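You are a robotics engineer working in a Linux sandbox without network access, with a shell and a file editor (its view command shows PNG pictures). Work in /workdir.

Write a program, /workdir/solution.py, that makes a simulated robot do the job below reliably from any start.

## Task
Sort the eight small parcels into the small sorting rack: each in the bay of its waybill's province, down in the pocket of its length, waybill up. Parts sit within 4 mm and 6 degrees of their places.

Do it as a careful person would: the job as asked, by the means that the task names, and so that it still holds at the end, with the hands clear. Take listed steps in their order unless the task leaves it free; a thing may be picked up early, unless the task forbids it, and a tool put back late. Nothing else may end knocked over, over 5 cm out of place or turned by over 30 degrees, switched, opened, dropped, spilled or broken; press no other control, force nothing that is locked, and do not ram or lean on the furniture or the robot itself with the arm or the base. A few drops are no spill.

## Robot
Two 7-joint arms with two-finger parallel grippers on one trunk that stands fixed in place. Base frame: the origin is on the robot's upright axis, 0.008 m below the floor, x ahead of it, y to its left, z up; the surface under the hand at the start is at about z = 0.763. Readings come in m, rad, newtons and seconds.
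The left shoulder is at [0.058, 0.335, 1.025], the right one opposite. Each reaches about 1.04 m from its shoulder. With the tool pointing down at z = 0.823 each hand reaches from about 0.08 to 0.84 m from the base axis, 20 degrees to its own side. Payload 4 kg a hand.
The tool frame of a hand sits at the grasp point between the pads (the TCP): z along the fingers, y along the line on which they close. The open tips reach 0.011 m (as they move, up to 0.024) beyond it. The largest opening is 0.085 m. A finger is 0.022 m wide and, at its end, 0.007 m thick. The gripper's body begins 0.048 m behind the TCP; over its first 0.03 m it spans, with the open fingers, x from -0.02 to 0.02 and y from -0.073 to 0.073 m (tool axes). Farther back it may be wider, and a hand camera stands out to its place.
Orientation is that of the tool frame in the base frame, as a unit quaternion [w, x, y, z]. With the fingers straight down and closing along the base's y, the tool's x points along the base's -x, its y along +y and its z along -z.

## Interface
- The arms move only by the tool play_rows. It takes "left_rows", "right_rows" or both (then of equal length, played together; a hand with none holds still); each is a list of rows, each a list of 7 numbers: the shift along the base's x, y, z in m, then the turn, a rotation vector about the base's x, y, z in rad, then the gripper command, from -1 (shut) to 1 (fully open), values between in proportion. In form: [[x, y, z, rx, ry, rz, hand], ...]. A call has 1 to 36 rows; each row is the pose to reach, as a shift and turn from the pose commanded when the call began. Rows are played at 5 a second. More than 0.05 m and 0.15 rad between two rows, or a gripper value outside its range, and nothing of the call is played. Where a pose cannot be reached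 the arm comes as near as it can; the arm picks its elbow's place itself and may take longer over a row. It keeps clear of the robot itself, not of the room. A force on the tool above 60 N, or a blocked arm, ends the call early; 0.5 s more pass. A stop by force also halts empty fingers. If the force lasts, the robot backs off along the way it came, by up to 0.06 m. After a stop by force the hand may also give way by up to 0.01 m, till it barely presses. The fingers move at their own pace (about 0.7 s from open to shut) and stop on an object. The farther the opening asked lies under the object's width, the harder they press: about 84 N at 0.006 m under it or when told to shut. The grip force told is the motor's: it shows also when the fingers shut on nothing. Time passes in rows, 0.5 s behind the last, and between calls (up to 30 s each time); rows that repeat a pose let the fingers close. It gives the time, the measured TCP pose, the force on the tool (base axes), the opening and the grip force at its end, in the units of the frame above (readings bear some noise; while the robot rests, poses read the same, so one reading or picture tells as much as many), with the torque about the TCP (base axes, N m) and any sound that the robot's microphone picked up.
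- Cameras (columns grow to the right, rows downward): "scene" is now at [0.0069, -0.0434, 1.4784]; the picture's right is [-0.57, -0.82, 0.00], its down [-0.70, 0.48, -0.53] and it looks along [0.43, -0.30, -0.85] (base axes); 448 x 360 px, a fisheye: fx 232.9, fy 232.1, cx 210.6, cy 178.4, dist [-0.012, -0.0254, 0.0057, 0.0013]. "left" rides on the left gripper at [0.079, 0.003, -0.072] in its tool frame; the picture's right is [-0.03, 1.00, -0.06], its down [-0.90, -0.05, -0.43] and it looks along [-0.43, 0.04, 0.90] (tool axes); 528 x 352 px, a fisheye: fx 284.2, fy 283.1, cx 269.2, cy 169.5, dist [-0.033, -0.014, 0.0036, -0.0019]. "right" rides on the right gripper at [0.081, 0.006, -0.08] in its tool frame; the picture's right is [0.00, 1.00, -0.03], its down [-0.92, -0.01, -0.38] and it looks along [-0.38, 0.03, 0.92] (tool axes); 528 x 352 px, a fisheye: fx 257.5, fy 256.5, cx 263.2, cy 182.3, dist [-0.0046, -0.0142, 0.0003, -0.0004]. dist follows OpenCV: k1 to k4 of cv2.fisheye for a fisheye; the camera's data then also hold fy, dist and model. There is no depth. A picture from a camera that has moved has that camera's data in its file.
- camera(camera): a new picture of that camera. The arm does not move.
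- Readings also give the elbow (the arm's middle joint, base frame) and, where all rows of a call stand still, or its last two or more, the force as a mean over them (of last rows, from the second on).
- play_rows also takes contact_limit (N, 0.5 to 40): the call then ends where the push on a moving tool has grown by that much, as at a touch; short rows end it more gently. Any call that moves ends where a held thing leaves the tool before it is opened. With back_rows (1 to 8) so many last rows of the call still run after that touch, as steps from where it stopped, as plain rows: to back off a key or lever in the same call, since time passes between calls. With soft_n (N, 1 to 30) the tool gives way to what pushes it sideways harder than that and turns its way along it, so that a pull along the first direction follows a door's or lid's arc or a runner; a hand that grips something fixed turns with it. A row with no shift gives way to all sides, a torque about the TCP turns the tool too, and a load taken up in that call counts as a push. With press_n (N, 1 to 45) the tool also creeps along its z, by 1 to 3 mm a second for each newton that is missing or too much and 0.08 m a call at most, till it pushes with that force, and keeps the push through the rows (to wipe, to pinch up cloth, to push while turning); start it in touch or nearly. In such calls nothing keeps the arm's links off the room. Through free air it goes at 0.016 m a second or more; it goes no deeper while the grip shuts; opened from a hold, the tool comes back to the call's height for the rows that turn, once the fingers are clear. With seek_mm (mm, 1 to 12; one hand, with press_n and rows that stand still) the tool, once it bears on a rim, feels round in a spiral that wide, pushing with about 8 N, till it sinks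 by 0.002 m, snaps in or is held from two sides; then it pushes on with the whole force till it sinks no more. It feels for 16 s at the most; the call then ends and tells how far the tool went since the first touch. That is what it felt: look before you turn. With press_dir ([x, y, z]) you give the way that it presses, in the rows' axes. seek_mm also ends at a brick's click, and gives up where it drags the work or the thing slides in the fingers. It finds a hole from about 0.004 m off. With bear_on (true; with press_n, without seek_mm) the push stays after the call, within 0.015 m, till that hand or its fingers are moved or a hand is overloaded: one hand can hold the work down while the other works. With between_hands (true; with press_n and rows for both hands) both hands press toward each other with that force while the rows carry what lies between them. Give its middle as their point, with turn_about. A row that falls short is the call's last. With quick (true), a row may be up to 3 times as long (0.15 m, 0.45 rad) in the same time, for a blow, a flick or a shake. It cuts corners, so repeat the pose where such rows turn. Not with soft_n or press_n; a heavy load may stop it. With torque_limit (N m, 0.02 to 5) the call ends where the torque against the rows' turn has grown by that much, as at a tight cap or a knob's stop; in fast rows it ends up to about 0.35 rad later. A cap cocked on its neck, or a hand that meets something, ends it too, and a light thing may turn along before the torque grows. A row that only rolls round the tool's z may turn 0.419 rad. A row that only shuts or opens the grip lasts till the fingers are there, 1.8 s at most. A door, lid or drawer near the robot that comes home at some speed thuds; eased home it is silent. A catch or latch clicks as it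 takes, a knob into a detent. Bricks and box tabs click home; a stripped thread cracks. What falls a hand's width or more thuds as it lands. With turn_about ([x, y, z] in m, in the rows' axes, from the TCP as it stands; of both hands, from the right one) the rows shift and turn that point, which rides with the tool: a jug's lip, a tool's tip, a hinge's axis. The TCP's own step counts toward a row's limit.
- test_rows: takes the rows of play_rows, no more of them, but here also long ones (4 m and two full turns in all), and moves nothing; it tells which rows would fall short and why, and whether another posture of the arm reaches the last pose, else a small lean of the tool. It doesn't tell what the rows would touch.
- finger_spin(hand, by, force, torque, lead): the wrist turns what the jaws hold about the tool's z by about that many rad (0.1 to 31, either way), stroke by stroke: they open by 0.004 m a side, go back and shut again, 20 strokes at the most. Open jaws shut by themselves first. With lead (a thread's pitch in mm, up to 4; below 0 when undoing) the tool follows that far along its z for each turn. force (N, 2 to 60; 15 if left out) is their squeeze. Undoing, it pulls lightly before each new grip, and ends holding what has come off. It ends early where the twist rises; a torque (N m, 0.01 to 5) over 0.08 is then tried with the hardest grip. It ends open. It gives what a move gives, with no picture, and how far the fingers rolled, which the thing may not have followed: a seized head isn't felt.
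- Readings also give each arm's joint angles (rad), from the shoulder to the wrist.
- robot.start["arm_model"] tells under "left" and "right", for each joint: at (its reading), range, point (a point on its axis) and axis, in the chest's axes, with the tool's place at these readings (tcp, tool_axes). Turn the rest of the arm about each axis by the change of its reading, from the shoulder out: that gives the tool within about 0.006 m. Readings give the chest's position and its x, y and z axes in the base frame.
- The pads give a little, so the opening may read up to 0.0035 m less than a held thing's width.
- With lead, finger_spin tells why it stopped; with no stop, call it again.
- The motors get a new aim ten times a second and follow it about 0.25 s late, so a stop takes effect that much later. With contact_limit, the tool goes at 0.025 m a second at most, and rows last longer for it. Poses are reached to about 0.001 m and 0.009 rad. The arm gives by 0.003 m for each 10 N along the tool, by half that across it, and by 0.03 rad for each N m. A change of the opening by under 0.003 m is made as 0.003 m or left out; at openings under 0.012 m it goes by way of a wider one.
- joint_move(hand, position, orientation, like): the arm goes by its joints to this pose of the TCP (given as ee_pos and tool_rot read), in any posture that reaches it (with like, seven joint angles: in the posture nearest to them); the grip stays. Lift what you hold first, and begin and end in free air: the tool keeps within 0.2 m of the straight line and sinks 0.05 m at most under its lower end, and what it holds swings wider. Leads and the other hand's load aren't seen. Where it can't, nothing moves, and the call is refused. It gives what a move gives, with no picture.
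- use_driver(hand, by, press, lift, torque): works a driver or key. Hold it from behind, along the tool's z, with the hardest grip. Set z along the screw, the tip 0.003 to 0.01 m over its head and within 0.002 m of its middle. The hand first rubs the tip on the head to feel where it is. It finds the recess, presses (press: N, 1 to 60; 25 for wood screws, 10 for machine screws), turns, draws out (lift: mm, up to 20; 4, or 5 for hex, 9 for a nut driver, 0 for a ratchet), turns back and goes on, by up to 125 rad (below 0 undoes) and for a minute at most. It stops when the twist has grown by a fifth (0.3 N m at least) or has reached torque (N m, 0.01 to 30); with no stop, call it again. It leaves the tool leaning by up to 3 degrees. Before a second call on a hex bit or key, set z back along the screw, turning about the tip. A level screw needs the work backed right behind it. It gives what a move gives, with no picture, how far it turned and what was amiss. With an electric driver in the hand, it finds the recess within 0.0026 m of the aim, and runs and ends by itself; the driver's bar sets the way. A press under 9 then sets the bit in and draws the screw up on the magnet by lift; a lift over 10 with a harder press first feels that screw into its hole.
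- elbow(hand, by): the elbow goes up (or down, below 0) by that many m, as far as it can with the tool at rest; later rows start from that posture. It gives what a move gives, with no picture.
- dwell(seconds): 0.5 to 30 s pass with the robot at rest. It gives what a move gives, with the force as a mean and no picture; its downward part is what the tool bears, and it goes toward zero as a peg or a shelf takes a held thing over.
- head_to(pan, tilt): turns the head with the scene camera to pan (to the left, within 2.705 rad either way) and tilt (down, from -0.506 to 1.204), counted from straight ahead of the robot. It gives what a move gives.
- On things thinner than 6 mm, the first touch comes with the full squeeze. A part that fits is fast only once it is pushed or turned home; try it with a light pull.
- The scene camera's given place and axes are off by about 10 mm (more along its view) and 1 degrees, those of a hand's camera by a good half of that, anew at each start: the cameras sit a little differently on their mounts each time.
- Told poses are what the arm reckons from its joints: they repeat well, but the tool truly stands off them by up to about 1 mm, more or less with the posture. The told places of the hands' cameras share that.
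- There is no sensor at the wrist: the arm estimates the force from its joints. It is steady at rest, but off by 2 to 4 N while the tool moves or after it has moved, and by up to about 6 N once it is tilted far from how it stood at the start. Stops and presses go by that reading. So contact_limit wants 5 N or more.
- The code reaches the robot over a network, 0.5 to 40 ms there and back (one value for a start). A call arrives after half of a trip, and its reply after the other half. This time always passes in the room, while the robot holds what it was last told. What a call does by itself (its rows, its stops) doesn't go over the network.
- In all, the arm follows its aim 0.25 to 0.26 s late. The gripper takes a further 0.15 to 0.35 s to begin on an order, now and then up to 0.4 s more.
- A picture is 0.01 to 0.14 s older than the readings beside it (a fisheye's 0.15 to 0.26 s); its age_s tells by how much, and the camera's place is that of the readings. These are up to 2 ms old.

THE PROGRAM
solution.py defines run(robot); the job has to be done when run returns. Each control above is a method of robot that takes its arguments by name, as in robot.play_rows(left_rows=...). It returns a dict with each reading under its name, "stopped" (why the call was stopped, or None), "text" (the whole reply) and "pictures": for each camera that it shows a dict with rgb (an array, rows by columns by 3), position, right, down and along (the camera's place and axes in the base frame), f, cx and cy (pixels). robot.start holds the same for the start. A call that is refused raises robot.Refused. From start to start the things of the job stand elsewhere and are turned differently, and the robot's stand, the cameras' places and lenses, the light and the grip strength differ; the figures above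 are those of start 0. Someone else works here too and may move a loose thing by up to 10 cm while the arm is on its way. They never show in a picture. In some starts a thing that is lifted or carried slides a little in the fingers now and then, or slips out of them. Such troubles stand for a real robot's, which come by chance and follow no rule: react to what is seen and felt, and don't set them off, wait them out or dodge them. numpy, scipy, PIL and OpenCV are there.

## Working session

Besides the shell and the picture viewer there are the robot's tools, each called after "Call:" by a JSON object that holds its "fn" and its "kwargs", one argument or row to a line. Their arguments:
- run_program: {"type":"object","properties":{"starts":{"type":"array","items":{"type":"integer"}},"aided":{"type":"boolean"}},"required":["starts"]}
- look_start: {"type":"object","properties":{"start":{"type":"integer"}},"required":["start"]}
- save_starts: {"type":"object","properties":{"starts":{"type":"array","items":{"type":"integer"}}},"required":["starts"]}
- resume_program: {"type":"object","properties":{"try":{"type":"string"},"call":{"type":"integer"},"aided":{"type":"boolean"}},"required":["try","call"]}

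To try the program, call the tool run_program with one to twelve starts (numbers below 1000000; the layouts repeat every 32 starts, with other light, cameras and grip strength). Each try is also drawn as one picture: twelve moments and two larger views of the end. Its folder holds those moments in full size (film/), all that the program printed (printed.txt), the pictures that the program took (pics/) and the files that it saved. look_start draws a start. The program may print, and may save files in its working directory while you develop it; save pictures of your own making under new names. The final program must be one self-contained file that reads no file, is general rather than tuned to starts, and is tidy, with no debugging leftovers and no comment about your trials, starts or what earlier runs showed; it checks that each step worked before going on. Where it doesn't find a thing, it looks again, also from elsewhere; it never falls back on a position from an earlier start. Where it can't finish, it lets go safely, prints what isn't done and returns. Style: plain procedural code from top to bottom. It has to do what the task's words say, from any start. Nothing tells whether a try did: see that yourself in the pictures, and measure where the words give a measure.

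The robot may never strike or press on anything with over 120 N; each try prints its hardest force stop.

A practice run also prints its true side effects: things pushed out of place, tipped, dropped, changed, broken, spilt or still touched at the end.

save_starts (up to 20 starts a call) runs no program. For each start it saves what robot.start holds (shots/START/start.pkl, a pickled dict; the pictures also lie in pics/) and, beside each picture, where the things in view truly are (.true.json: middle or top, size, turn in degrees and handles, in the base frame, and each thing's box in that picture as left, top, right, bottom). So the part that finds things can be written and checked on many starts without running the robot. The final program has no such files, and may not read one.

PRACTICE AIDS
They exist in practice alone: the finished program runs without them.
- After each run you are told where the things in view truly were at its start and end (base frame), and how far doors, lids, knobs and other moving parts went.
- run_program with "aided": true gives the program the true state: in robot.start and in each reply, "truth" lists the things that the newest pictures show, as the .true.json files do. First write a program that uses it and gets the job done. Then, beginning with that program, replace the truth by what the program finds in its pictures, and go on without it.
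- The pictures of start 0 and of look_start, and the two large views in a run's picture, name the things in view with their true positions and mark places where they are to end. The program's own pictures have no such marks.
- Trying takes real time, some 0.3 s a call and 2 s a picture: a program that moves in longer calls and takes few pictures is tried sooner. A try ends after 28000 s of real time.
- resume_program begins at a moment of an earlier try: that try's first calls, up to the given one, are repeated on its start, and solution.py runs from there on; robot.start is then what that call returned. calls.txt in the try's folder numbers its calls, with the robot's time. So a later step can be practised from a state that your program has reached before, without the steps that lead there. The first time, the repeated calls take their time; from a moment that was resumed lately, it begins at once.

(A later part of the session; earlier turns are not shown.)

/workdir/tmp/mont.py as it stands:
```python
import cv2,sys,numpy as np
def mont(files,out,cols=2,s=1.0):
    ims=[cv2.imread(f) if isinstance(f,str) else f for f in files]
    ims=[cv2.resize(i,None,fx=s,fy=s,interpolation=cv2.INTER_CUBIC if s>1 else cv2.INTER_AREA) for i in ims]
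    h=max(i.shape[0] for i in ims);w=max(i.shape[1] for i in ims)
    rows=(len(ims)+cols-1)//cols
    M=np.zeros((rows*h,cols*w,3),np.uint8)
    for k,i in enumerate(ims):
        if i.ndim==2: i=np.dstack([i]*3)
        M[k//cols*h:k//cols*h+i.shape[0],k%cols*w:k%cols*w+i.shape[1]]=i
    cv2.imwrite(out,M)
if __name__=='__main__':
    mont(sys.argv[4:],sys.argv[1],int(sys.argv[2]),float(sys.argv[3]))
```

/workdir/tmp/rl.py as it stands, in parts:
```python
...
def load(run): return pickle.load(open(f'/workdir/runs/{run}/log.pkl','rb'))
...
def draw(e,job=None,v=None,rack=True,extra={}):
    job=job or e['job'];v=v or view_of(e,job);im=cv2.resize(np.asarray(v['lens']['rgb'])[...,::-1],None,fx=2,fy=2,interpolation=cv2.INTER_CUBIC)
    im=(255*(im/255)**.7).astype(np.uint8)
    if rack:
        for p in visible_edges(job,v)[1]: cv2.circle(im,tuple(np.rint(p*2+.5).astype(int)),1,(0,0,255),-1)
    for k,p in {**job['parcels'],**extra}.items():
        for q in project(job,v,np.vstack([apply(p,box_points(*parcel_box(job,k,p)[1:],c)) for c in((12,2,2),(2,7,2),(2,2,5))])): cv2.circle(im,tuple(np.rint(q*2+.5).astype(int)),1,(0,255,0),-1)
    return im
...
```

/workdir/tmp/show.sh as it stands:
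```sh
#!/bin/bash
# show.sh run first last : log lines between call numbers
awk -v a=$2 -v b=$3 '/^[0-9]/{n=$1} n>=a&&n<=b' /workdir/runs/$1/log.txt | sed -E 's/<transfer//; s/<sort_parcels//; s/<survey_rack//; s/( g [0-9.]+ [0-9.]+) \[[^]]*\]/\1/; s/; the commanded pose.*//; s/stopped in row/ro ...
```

```bash
cd /workdir && tmp/show.sh 026_start24 330 346 | cut -c1-170;  tmp/show.sh 026_start24 357 365 | cut -c1-170; cd tmp; cat > sv.py <<'E'
from rl import *
ims=[]
for a in sys.argv[3:]:
    r,ns,last=(a.split(':')+[None])[:3];L=load(r)
    for n in map(int,ns.split(',')):
        ims.append(draw(L[n],L[int(last)]['job'] if last else None,rack=False))
mont(ims,'a.png',int(sys.argv[1]),float(sys.argv[2])/2)
E
python3 sv.py 4 0.8 026_start22:67,73:76 026_start24:265,267:274 026_start22:156,158,160,162:165 026_start25:349,351,353,355:358
```

```text
330 PIC right lower_into_pocket 806 130
 measure_held [0.4 -0.2 0.3 -179.5 29.5 -0.3]
 fit_rack (0.77, 24, ([-0.2, 0.4, 0. , -0. ]))
331 662.4 r move<lower_into_pocket [669. -40.9 893.3] [8.2 29.3 -0.1] F [-0.5, 0.7, 0.5] g 0.0484 10.4 
332 664.2 r move<lower_into_pocket [668.5 -40.3 872.2] [8.2 29.3 -0.1] F [0.0, 0.2, 1.1] g 0.0484 10.5 
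333 PIC right lower_into_pocket 812 130
 measure_held [0.4 -0.5 -0. -179.5 29.5 -0.4]
 fit_rack (0.85, 34, ([-0.1, 0. , 0. , -0.1]))
334 665.8 r move<lower_into_pocket [670.5 -40.4 863.9] [8.3 30.2 -0.2] F [0.0, 0.4, 1.6] g 0.0484 10.9 STOP row 2: contact
335 PIC right lower_into_pocket 815 130
 measure_held [0.2 -0.2 0.1 -179.4 28.5 -0.5]
 fit_rack (0.78, 32, ([0.3, -0.1, 0. , -0.1]))
336 667.4 r move<lower_into_pocket [667.4 -40.3 880.6] [8.4 28.1 -0.9] F [0.1, -0.1, -0.3] g 0.0484 10.7 
337 668.7 r move<lower_into_pocket [667.7 -41.1 871.9] [8.7 28.3 -0.4] F [-0.3, -0.3, 0.1] g 0.0484 10.6 
338 PIC right lower_into_pocket 820 130
 measure_held [0.4 -0.4 -0.2 -179.4 28.3 -0.5]
 fit_rack (0.62, 30, ([-0.4, 0.2, 0. , -0. ]))
339 670.8 r move<lower_into_pocket [667.4 -40.6 850.2] [8. 28.2 -0.2] F [-0.6, 0.1, 2.1] g 0.0484 10.6 
340 PIC right lower_into_pocket 823 130
 measure_held [-0.1 -0.3 0.3 -179.6 28.6 -0.6]
 fit_rack (0.85, 41, ([-1.5, -0.1, -0.1, 0.1]))
341 672.4 r set_opening<let_go [667.4 -40.4 849.4] [8. 28.4 -0.2] F [-0.7, -0.1, -0.4] g 0.058 0.1 
342 674.2 r move<let_go [666.8 -40.3 899.7] [8. 28.4 -0.2] F [0.5, -0.6, 0.0] g 0.058 0.0 
343 PIC right transfer 828 130
 note_parcels [ZHEs, ZHEl, JIAs]
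 plan_next None
344 680.2 r move<travel<look_at<check_rack [539.8 -66.1 1057.5] [-0.3 23.1 0.2] F [-0.5, -0.5, -0.2] g 0.058 0.0 
345 PIC right look_at<check_rack 836 134
 fit_rack (0.94, 116, ([1.6, 0.1, -0. , 0.1]))
 note_parcels [ZHEs, ZHEl, SHAs, HENl, HENs, SHAl, JIAs]
346 684.9 r move<travel<park<make_room<look_at<search_around [419.8 -509.5 1080.4] [0.3 17.1 -0.2] F [0.3, 0.6, -0.6] g 0.058 0.0 
357 731.1 l move<travel<look_at<check_rack [548.3 -94.5 1059.2] [-0. 22.5 0.1] F [-0.7, 2.8, 1.2] g 0.0853 0.0 
358 PIC left look_at<check_rack 898 155
 fit_rack (0.94, 115, ([0.6, 0.1, -0. , 0.1]))
 note_parcels [ZHEs, ZHEl, SHAs, HENl, HENs, SHAl, JIAs]
359 735.0 l move<travel<look_at<search_around [524.6 234.1 992.2] [-0. 23.1 0. ] F [-0.3, 1.5, 1.4] g 0.0853 0.0 
360 PIC left look_at<search_around 903 156
 note_parcels [ZHEl, HENl, HENs, SHAl, JIAs]
361 743.5 l move<travel<look_at<search_around [586.1 301.5 987.8] [86.1 -11.2 0.1] F [-1.6, 1.4, 1.7] g 0.0853 0.1 
362 PIC left look_at<search_around 913 159
 note_parcels [HENl, JIAl]
 plan_next ((JIANGSU, long), left, True, -3.39, gap, 0.0045, grip, ([40., -0., 14.]), parcel, ([627., 113., 779., -174., 2., 4.]), pick, ([9., 30., -5.]), place, ([8., 29
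363 752.8 l move<travel<reach_for [586. 114.7 860.5] [8.4 30.1 -4.8] F [-1.1, 2.5, 1.7] g 0.0592 0.1 
364 PIC left reach_for 925 163
 note_parcels [SHAl, JIAs]
365 755.7 l move<travel<look_at<search_around<reach_for [574.9 108.1 992.1] [-0.1 23.2 0. ] F [-0.7, 2.2, 1.2] g 0.0853 0.1 Traceback (most recent call last):
  File "/workdir/tmp/sv.py", line 6, in <module>
    ims.append(draw(L[n],L[int(last)]['job'] if last else None,rack=False))
               ~~~~^^^^^^^^^^^^^^^^^^^^^^^^^^^^^^^^^^^^^^^^^^^^^^^^^^^^^^^
  File "/workdir/tmp/rl.py", line 17, in draw
    job=job or e['job'];v=v or view_of(e,job);im=cv2.resize(np.asarray(v['lens']['rgb'])[...,::-1],None,fx=2,fy=2,interpolation=cv2.INTER_CUBIC)
                               ~~~~~~~^^^^^^^
  File "/workdir/tmp/rl.py", line 8, in view_of
    job=job or e['job'];h=e['kw']['camera']
                          ~~~~~~~^^^^^^^^^^
KeyError: 'camera'
```

View /workdir/tmp/a.png

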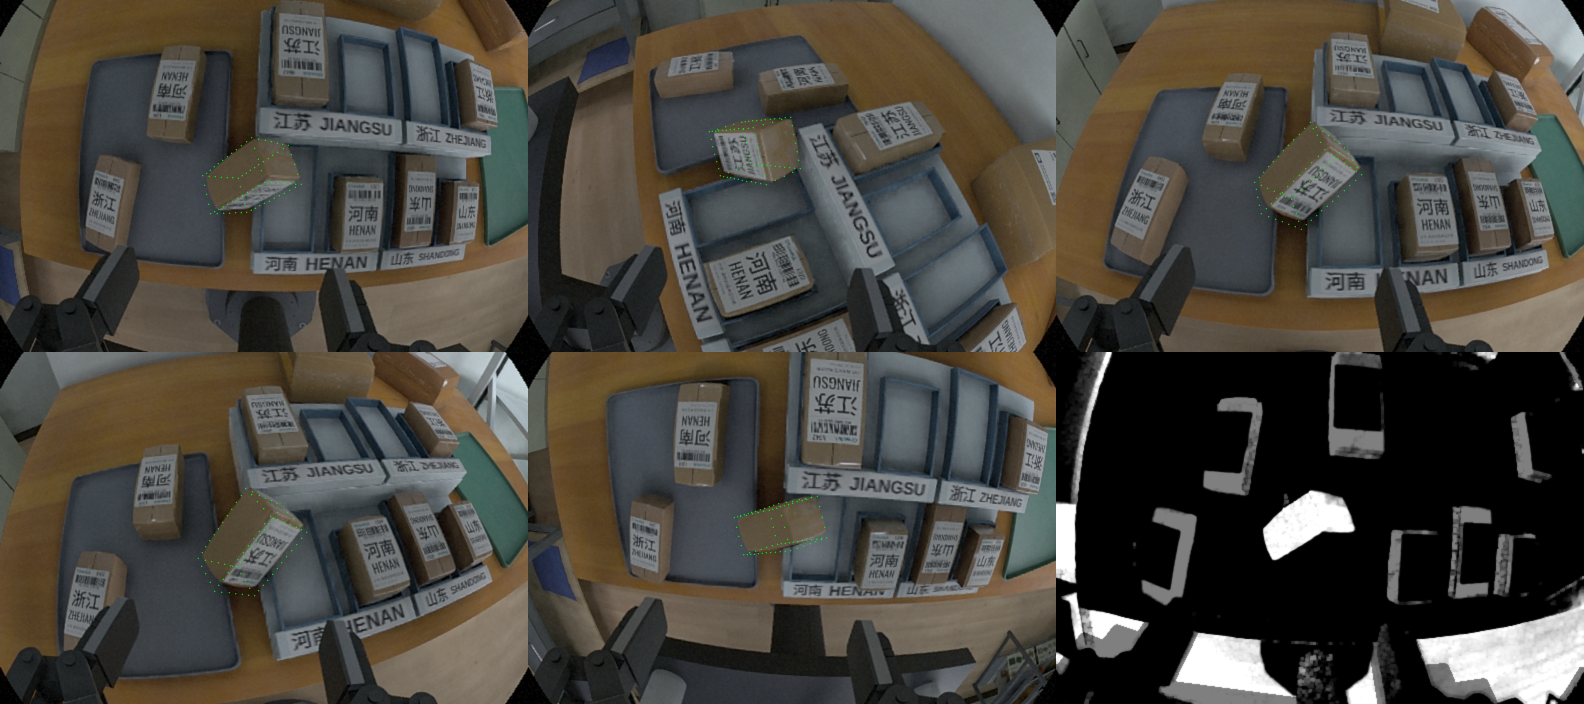

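```bash
cd /workdir/tmp; sed -i "s/        ims.append/        n+=L[n]['name']!='camera'\n        ims.append/" sv.py
python3 sv.py 4 0.8 026_start22:67,73:76 026_start24:265,267:274 026_start22:156,158,160,162:165 026_start25:349,351,353,355:358; cd ..; tmp/show.sh 026_start24 374 388 | grep -v "move<" | cut -c1-170
```

```text
374 PIC left look_at<search_around<reach_for 966 177
 note_parcels [ZHEs, ZHEl, SHAs, HENs, SHAl, JIAs]
 fit_carton (([629.3, 92.4, 774.5, 2.7, 1.6, -89.7]), np.float64(0.6305598755998474))
 locate_tumbled [628.5 112.5 778.1 -176.7 -0.1 90. ]
 plan_next None
376 PIC left look_at<check_rack 985 185
 fit_rack (0.95, 133, ([-1. , 0.1, -0. , 0.1]))
 note_parcels [ZHEs, ZHEl, SHAs, HENl, HENs, SHAl, JIAs]
378 PIC left look_at<search_around 989 186
 note_parcels [ZHEl, HENl, HENs, JIAs]
380 PIC left look_at<search_around 1000 189
 note_parcels [HENl, HENs, JIAl]
382 PIC left look_at<search_around 1010 193
 note_parcels [HENl, HENs, JIAs]
384 PIC left look_at<search_around 1020 196
 note_parcels [HENl, HENs]
386 PIC left look_at<search_around 1028 199
 note_parcels [ZHEs, ZHEl, HENl, HENs, JIAs]
 fit_carton (([630.4, 91.4, 775.2, -177.7, -2.7, 88.3]), np.float64(0.3997183552997214))
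 locate_tumbled [629.6 91.9 756.9 -177.7 -2.7 178.3]
real time 1038.1426782608032
```

View /workdir/tmp/a.png

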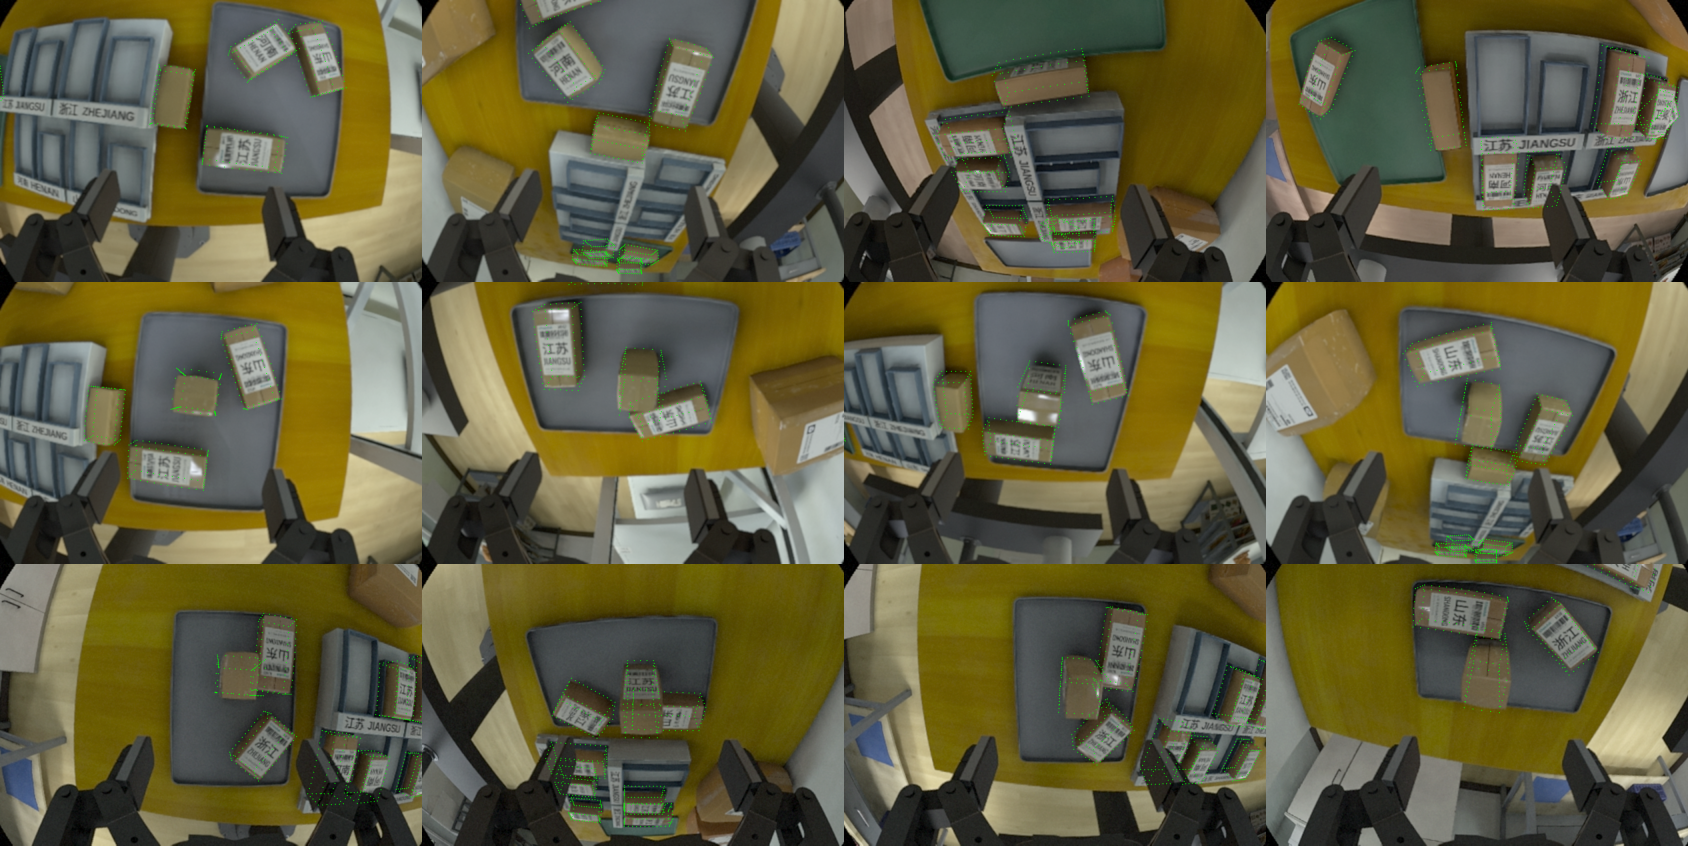

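```bash
cd /workdir && ls src tmp && wc -l src/*.py && cat tmp/build.sh && cat src/a_base.py
```

```text
src:
a_base.py
b_see.py
c_move.py
d_survey.py
e_plan.py
f_work.py
tpl.txt
z_drop.py
z_grip.py
z_lift.py
z_log.py
z_reach.py

tmp:
a.png
b.png
build.sh
cases.pkl
ce.py
ce2.py
ft.py
g.py
g2.py
geo.py
gh.py
gr.py
job0.pkl
job11.pkl
job20.pkl
job26.pkl
job4.pkl
job7.pkl
labels.pkl
lib.py
log_sol.py
mktpl.py
mktpl2.py
mont.py
motion_dev.py
pl.sh
resume.txt
rl.py
show.sh
sol.py
solution_v2.py
sq.py
sv.py
t1.py
t10.py
t11.py
t2.py
t3.py
t4.py
t5.py
t6.py
t7.py
t8.py
t9.py
tpl.pkl
tpl.py
tpl_old.txt
  213 src/a_base.py
  382 src/b_see.py
  103 src/c_move.py
  132 src/d_survey.py
  149 src/e_plan.py
  204 src/f_work.py
   24 src/z_drop.py
   22 src/z_grip.py
   28 src/z_lift.py
   83 src/z_log.py
   16 src/z_reach.py
 1356 total
#!/bin/bash
# build.sh [dev]: joins src/*.py into solution.py
cd /workdir
python3 - "$@" <<'P'
import glob,sys
s=''.join(open(f).read() for f in sorted(glob.glob('src/[a-y]_*.py'))).replace('@@TPL@@',open('src/tpl.txt').read()).rstrip()+'\n'
open('tmp/sol.py','w').write(s)
if len(sys.argv)>1:
    for a in sys.argv[1:]:
        if a!='clean': s+='\n\n'+open(f'src/z_{a}.py').read()
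    open('solution.py','w').write(s)
P
"""Sort eight small parcels into the sorting rack by province and length.

The hand cameras find the rack and are calibrated on it. Each waybill is then read and located by matching its
print, and each parcel is gripped across its width, measured again in the fingers and lowered into its pocket.

Poses are 4 x 4 matrices in the base frame. The rack's frame lies on the table under its middle, with x toward its
back. A parcel's frame lies in the middle of its waybill, with x along its length and z out of the waybill. Sizes
of rack and parcels are design sizes, to be multiplied by the scale that is measured on the rack.
"""
import base64
import functools
import itertools
import zlib

import cv2
import numpy as np
from scipy.linalg import block_diag
from scipy.optimize import linear_sum_assignment
from scipy.spatial.transform import Rotation

PARCEL_WIDTH = 0.052
PARCEL_LENGTH = {"long": 0.115, "short": 0.085}
PARCEL_HEIGHTS = {"long": (0.036, 0.042), "short": (0.042, 0.048)}
TRAY_FLOOR = 0.004

RACK_HALF_WIDTH = 0.160
ROW_DEPTH = 0.155
ROWS = ((-ROW_DEPTH, 0.016), (0.0, 0.060))  # front edge and floor height of each step
BAYS = [(front, middle, floor) for front, floor in ROWS for middle in (0.0802, -0.0802)]
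POCKET_SIDE = {"long": 0.039, "short": -0.039}
POCKET_FRONT = 0.0306
POCKET_PLAY = 0.0023
WALL = 0.0023
RIM = 0.0137
POCKET_DEPTH = 0.0157
PLATE_SPAN = (0.001, 0.0272)
PLATE_HALF_WIDTH = 0.0773
PLATE_TOP = 0.0132
TABLE, BODY, BLUE, PLATE, OTHER = range(5)

HANDS = {"left": 1, "right": -1}
SHOULDER = np.array([0.058, 0.335, 1.025])
ARM_REACH = 0.728  # from the shoulder to the wrist
WRIST_LENGTH = 0.31  # from the wrist to the TCP
ARM_DOUBT = (0.0005, 0.001)  # how far a hand may be shifted and turned from its reading
FULL_OPENING = 0.085
TOUCH_FORCE, LIGHT_GRIP, SURE_GRIP = 1.2, 2.4, 5.0
LIGHT_SQUEEZE, FIRM_SQUEEZE = 0.0022, 0.0038  # how far under a parcel's width the fingers may be told to close
RELEASE_GAP = 0.0045
TRAVEL_HEIGHT = 0.18
WRIST_PARTS = [((-0.04, -0.04, -0.16), (0.04, 0.04, -0.08)), ((-0.05, -0.05, -0.28), (0.05, 0.05, -0.18)),
               ((0.04, -0.02, -0.11), (0.1, 0.02, -0.06))]
SEARCH_VIEWS = ((0, 0.4), (1.5, -0.2), (0, -0.15), (-1.5, -0.2), (0, 1.0))  # the hand's yaw and tilt
MAX_TRIES = 12
UP = np.array([0.0, 0.0, 1.0])

# The waybills' print: one 70 x 42 picture for each province, 1 mm a pixel, ink from 0 to 7.
PROVINCES = ("JIANGSU", "ZHEJIANG", "HENAN", "SHANDONG")
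WAYBILL_PRINT = """
@@TPL@@
"""
INK = np.frombuffer(zlib.decompress(base64.b64decode(WAYBILL_PRINT)), np.uint8).reshape(4, 70, 42)
WAYBILLS = dict(zip(PROVINCES, 1 - INK.astype(np.float32) * 0.12))
KINDS = list(itertools.product(PROVINCES, PARCEL_LENGTH))


# ---------------------------------------------------------------- geometry

def frame(position=(0, 0, 0), turn=(0, 0, 0)):
    pose = np.eye(4)
    pose[:3, :3] = Rotation.from_rotvec(turn).as_matrix()
    pose[:3, 3] = position
    return pose


def apply(pose, points):
    return np.asarray(points) @ pose[:3, :3].T + pose[:3, 3]


def local(pose, points):
    return (np.asarray(points) - pose[:3, 3]) @ pose[:3, :3]


def moved(pose, shift=(0, 0, 0), turn=(0, 0, 0)):
    """The pose shifted and turned about its own origin, both in base axes."""
    result = frame(pose[:3, 3] + shift, turn)
    result[:3, :3] = result[:3, :3] @ pose[:3, :3]
    return result


def at_height(pose, height):
    return moved(pose, UP * (height - pose[2, 3]))


def offset(start, end):
    """The shift and the turn that lead from one pose to another, in base axes."""
    return end[:3, 3] - start[:3, 3], Rotation.from_matrix(end[:3, :3] @ start[:3, :3].T).as_rotvec()


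def norm(vector):
    return np.linalg.norm(vector, axis=-1)


def unit(vector):
    return vector / np.maximum(norm(vector), 1e-12)[..., None]


def near(pose, other, distance, angle):
    shift, turn = offset(pose, other)
    return norm(shift) <= distance and norm(turn) <= angle


def heading(pose):
    return np.arctan2(-pose[0, 1], pose[1, 1])


def grid(rows, columns, pitch):
    """Points in a frame's xy plane, laid out like a picture that has x upward and y to the left."""
    x, y = np.mgrid[:rows, :columns]
    return np.dstack([(rows - 1) / 2 - x, (columns - 1) / 2 - y, 0 * x]) * pitch


def box_points(low, high, counts=(2, 2, 2)):
    return np.array(list(itertools.product(*map(np.linspace, low, high, counts))))


def box_distance(box, points):
    """How far points lie outside a box (pose, low corner, high corner); below zero inside it."""
    pose, low, high = box
    excess = abs(local(pose, points) - (low + high) / 2) - (high - low) / 2
    return norm(np.maximum(excess, 0)) + np.minimum(excess.max(-1), 0)


def pocket_middle(bay, length):
    front, middle, floor = BAYS[bay]
    return np.array([front + POCKET_FRONT + POCKET_PLAY + PARCEL_LENGTH[length] / 2,
                     middle + POCKET_SIDE[length], floor])


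def rack_parts():
    """The rack as boxes: low corners, high corners and materials."""
    parts = [(front, -RACK_HALF_WIDTH, 0, front + ROW_DEPTH, RACK_HALF_WIDTH, floor, BODY) for front, floor in ROWS]
    for bay, (front, middle, floor) in enumerate(BAYS):
        parts.append((front + PLATE_SPAN[0], middle - PLATE_HALF_WIDTH, floor,
                      front + PLATE_SPAN[1], middle + PLATE_HALF_WIDTH, floor + PLATE_TOP, PLATE))
        for length, size in PARCEL_LENGTH.items():
            x, y, _ = pocket_middle(bay, length)
            a, b, top = size / 2 + POCKET_PLAY, PARCEL_WIDTH / 2 + POCKET_PLAY, floor + RIM
            parts += [(x - a - WALL, y - b - WALL, floor, x + a + WALL, y - b, top, BLUE),
                      (x - a - WALL, y + b, floor, x + a + WALL, y + b + WALL, top, BLUE),
                      (x - a - WALL, y - b, floor, x - a, y + b, top, BLUE),
                      (x + a, y - b, floor, x + a + WALL, y + b, top, BLUE)]
    parts = np.array(parts)
    return parts[:, :3], parts[:, 3:6], parts[:, 6].astype(int)


def rack_edge_points(lows, highs):
    """Points along the level edges of the rack's boxes, and the edges' directions."""
    points, directions = [], []
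    for low, high in zip(lows, highs):
        for axis in np.eye(3)[:2]:
            count = int((high - low) @ axis / 0.007)
            if count > 1:
                edge = box_points(low + 0.005 * axis, high - 0.005 * axis, np.where(axis, count, 2))
                points.append(edge)
                directions.append(np.tile(axis, (len(edge), 1)))
    return np.vstack(points), np.vstack(directions)


RACK_LOWS, RACK_HIGHS, RACK_MATERIALS = rack_parts()
EDGE_POINTS, EDGE_DIRECTIONS = rack_edge_points(RACK_LOWS[2:], RACK_HIGHS[2:])
BOX_TURNS = [frame(turn=turn) for turn in Rotation.create_group("O").as_rotvec()]
BOTH_WAYS_ROUND = [frame(), frame(turn=np.pi * UP)]


def parcel_size(job, kind):
    height = job["heights"].get(kind, np.mean(PARCEL_HEIGHTS[kind[1]]))
    return job["scale"] * np.array([PARCEL_LENGTH[kind[1]], PARCEL_WIDTH, height])


def parcel_box(job, kind, pose):
    size = parcel_size(job, kind)
    return pose, size * [-0.5, -0.5, -1], size * [0.5, 0.5, 0]


def parcel_points(job, kind, pose):
    _, low, high = parcel_box(job, kind, pose)
    return apply(pose, box_points(low, high, (7, 3, 3)))


def seat_pose(job, kind):
    """A parcel's pose when it is down in its pocket."""
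    floor = pocket_middle(job["bays"][kind[0]], kind[1]) + UP * (RIM - POCKET_DEPTH)
    return job["rack"] @ frame(job["scale"] * floor + UP * parcel_size(job, kind))


def tip_reach(opening):
    """How far the fingertips reach beyond the TCP; they swing on links as they open."""
    return np.sqrt(0.057 ** 2 - (opening / 2 - 0.0063) ** 2) - 0.033


def hand_parts(opening):
    """The hand as boxes in the tool frame: pads, their backs, knuckles and links, then the palm."""
    y, tip = opening / 2, tip_reach(opening)
    parts = []
    for side in (1, -1):
        parts += [((-0.011, side * y, tip - 0.038), (0.011, side * (y + 0.0075), tip)),
                  ((-0.008, side * y, tip - 0.038), (0.008, side * (y + 0.012), tip - 0.011)),
                  ((-0.019, side * y, tip - 0.060), (0.019, side * (y + 0.014), tip - 0.039)),
                  ((-0.014, side * y, -0.080), (0.014, side * (y + 0.031), tip - 0.045))]
    return parts + [((-0.02, -0.045, -0.08), (0.02, 0.045, -0.048))]
```

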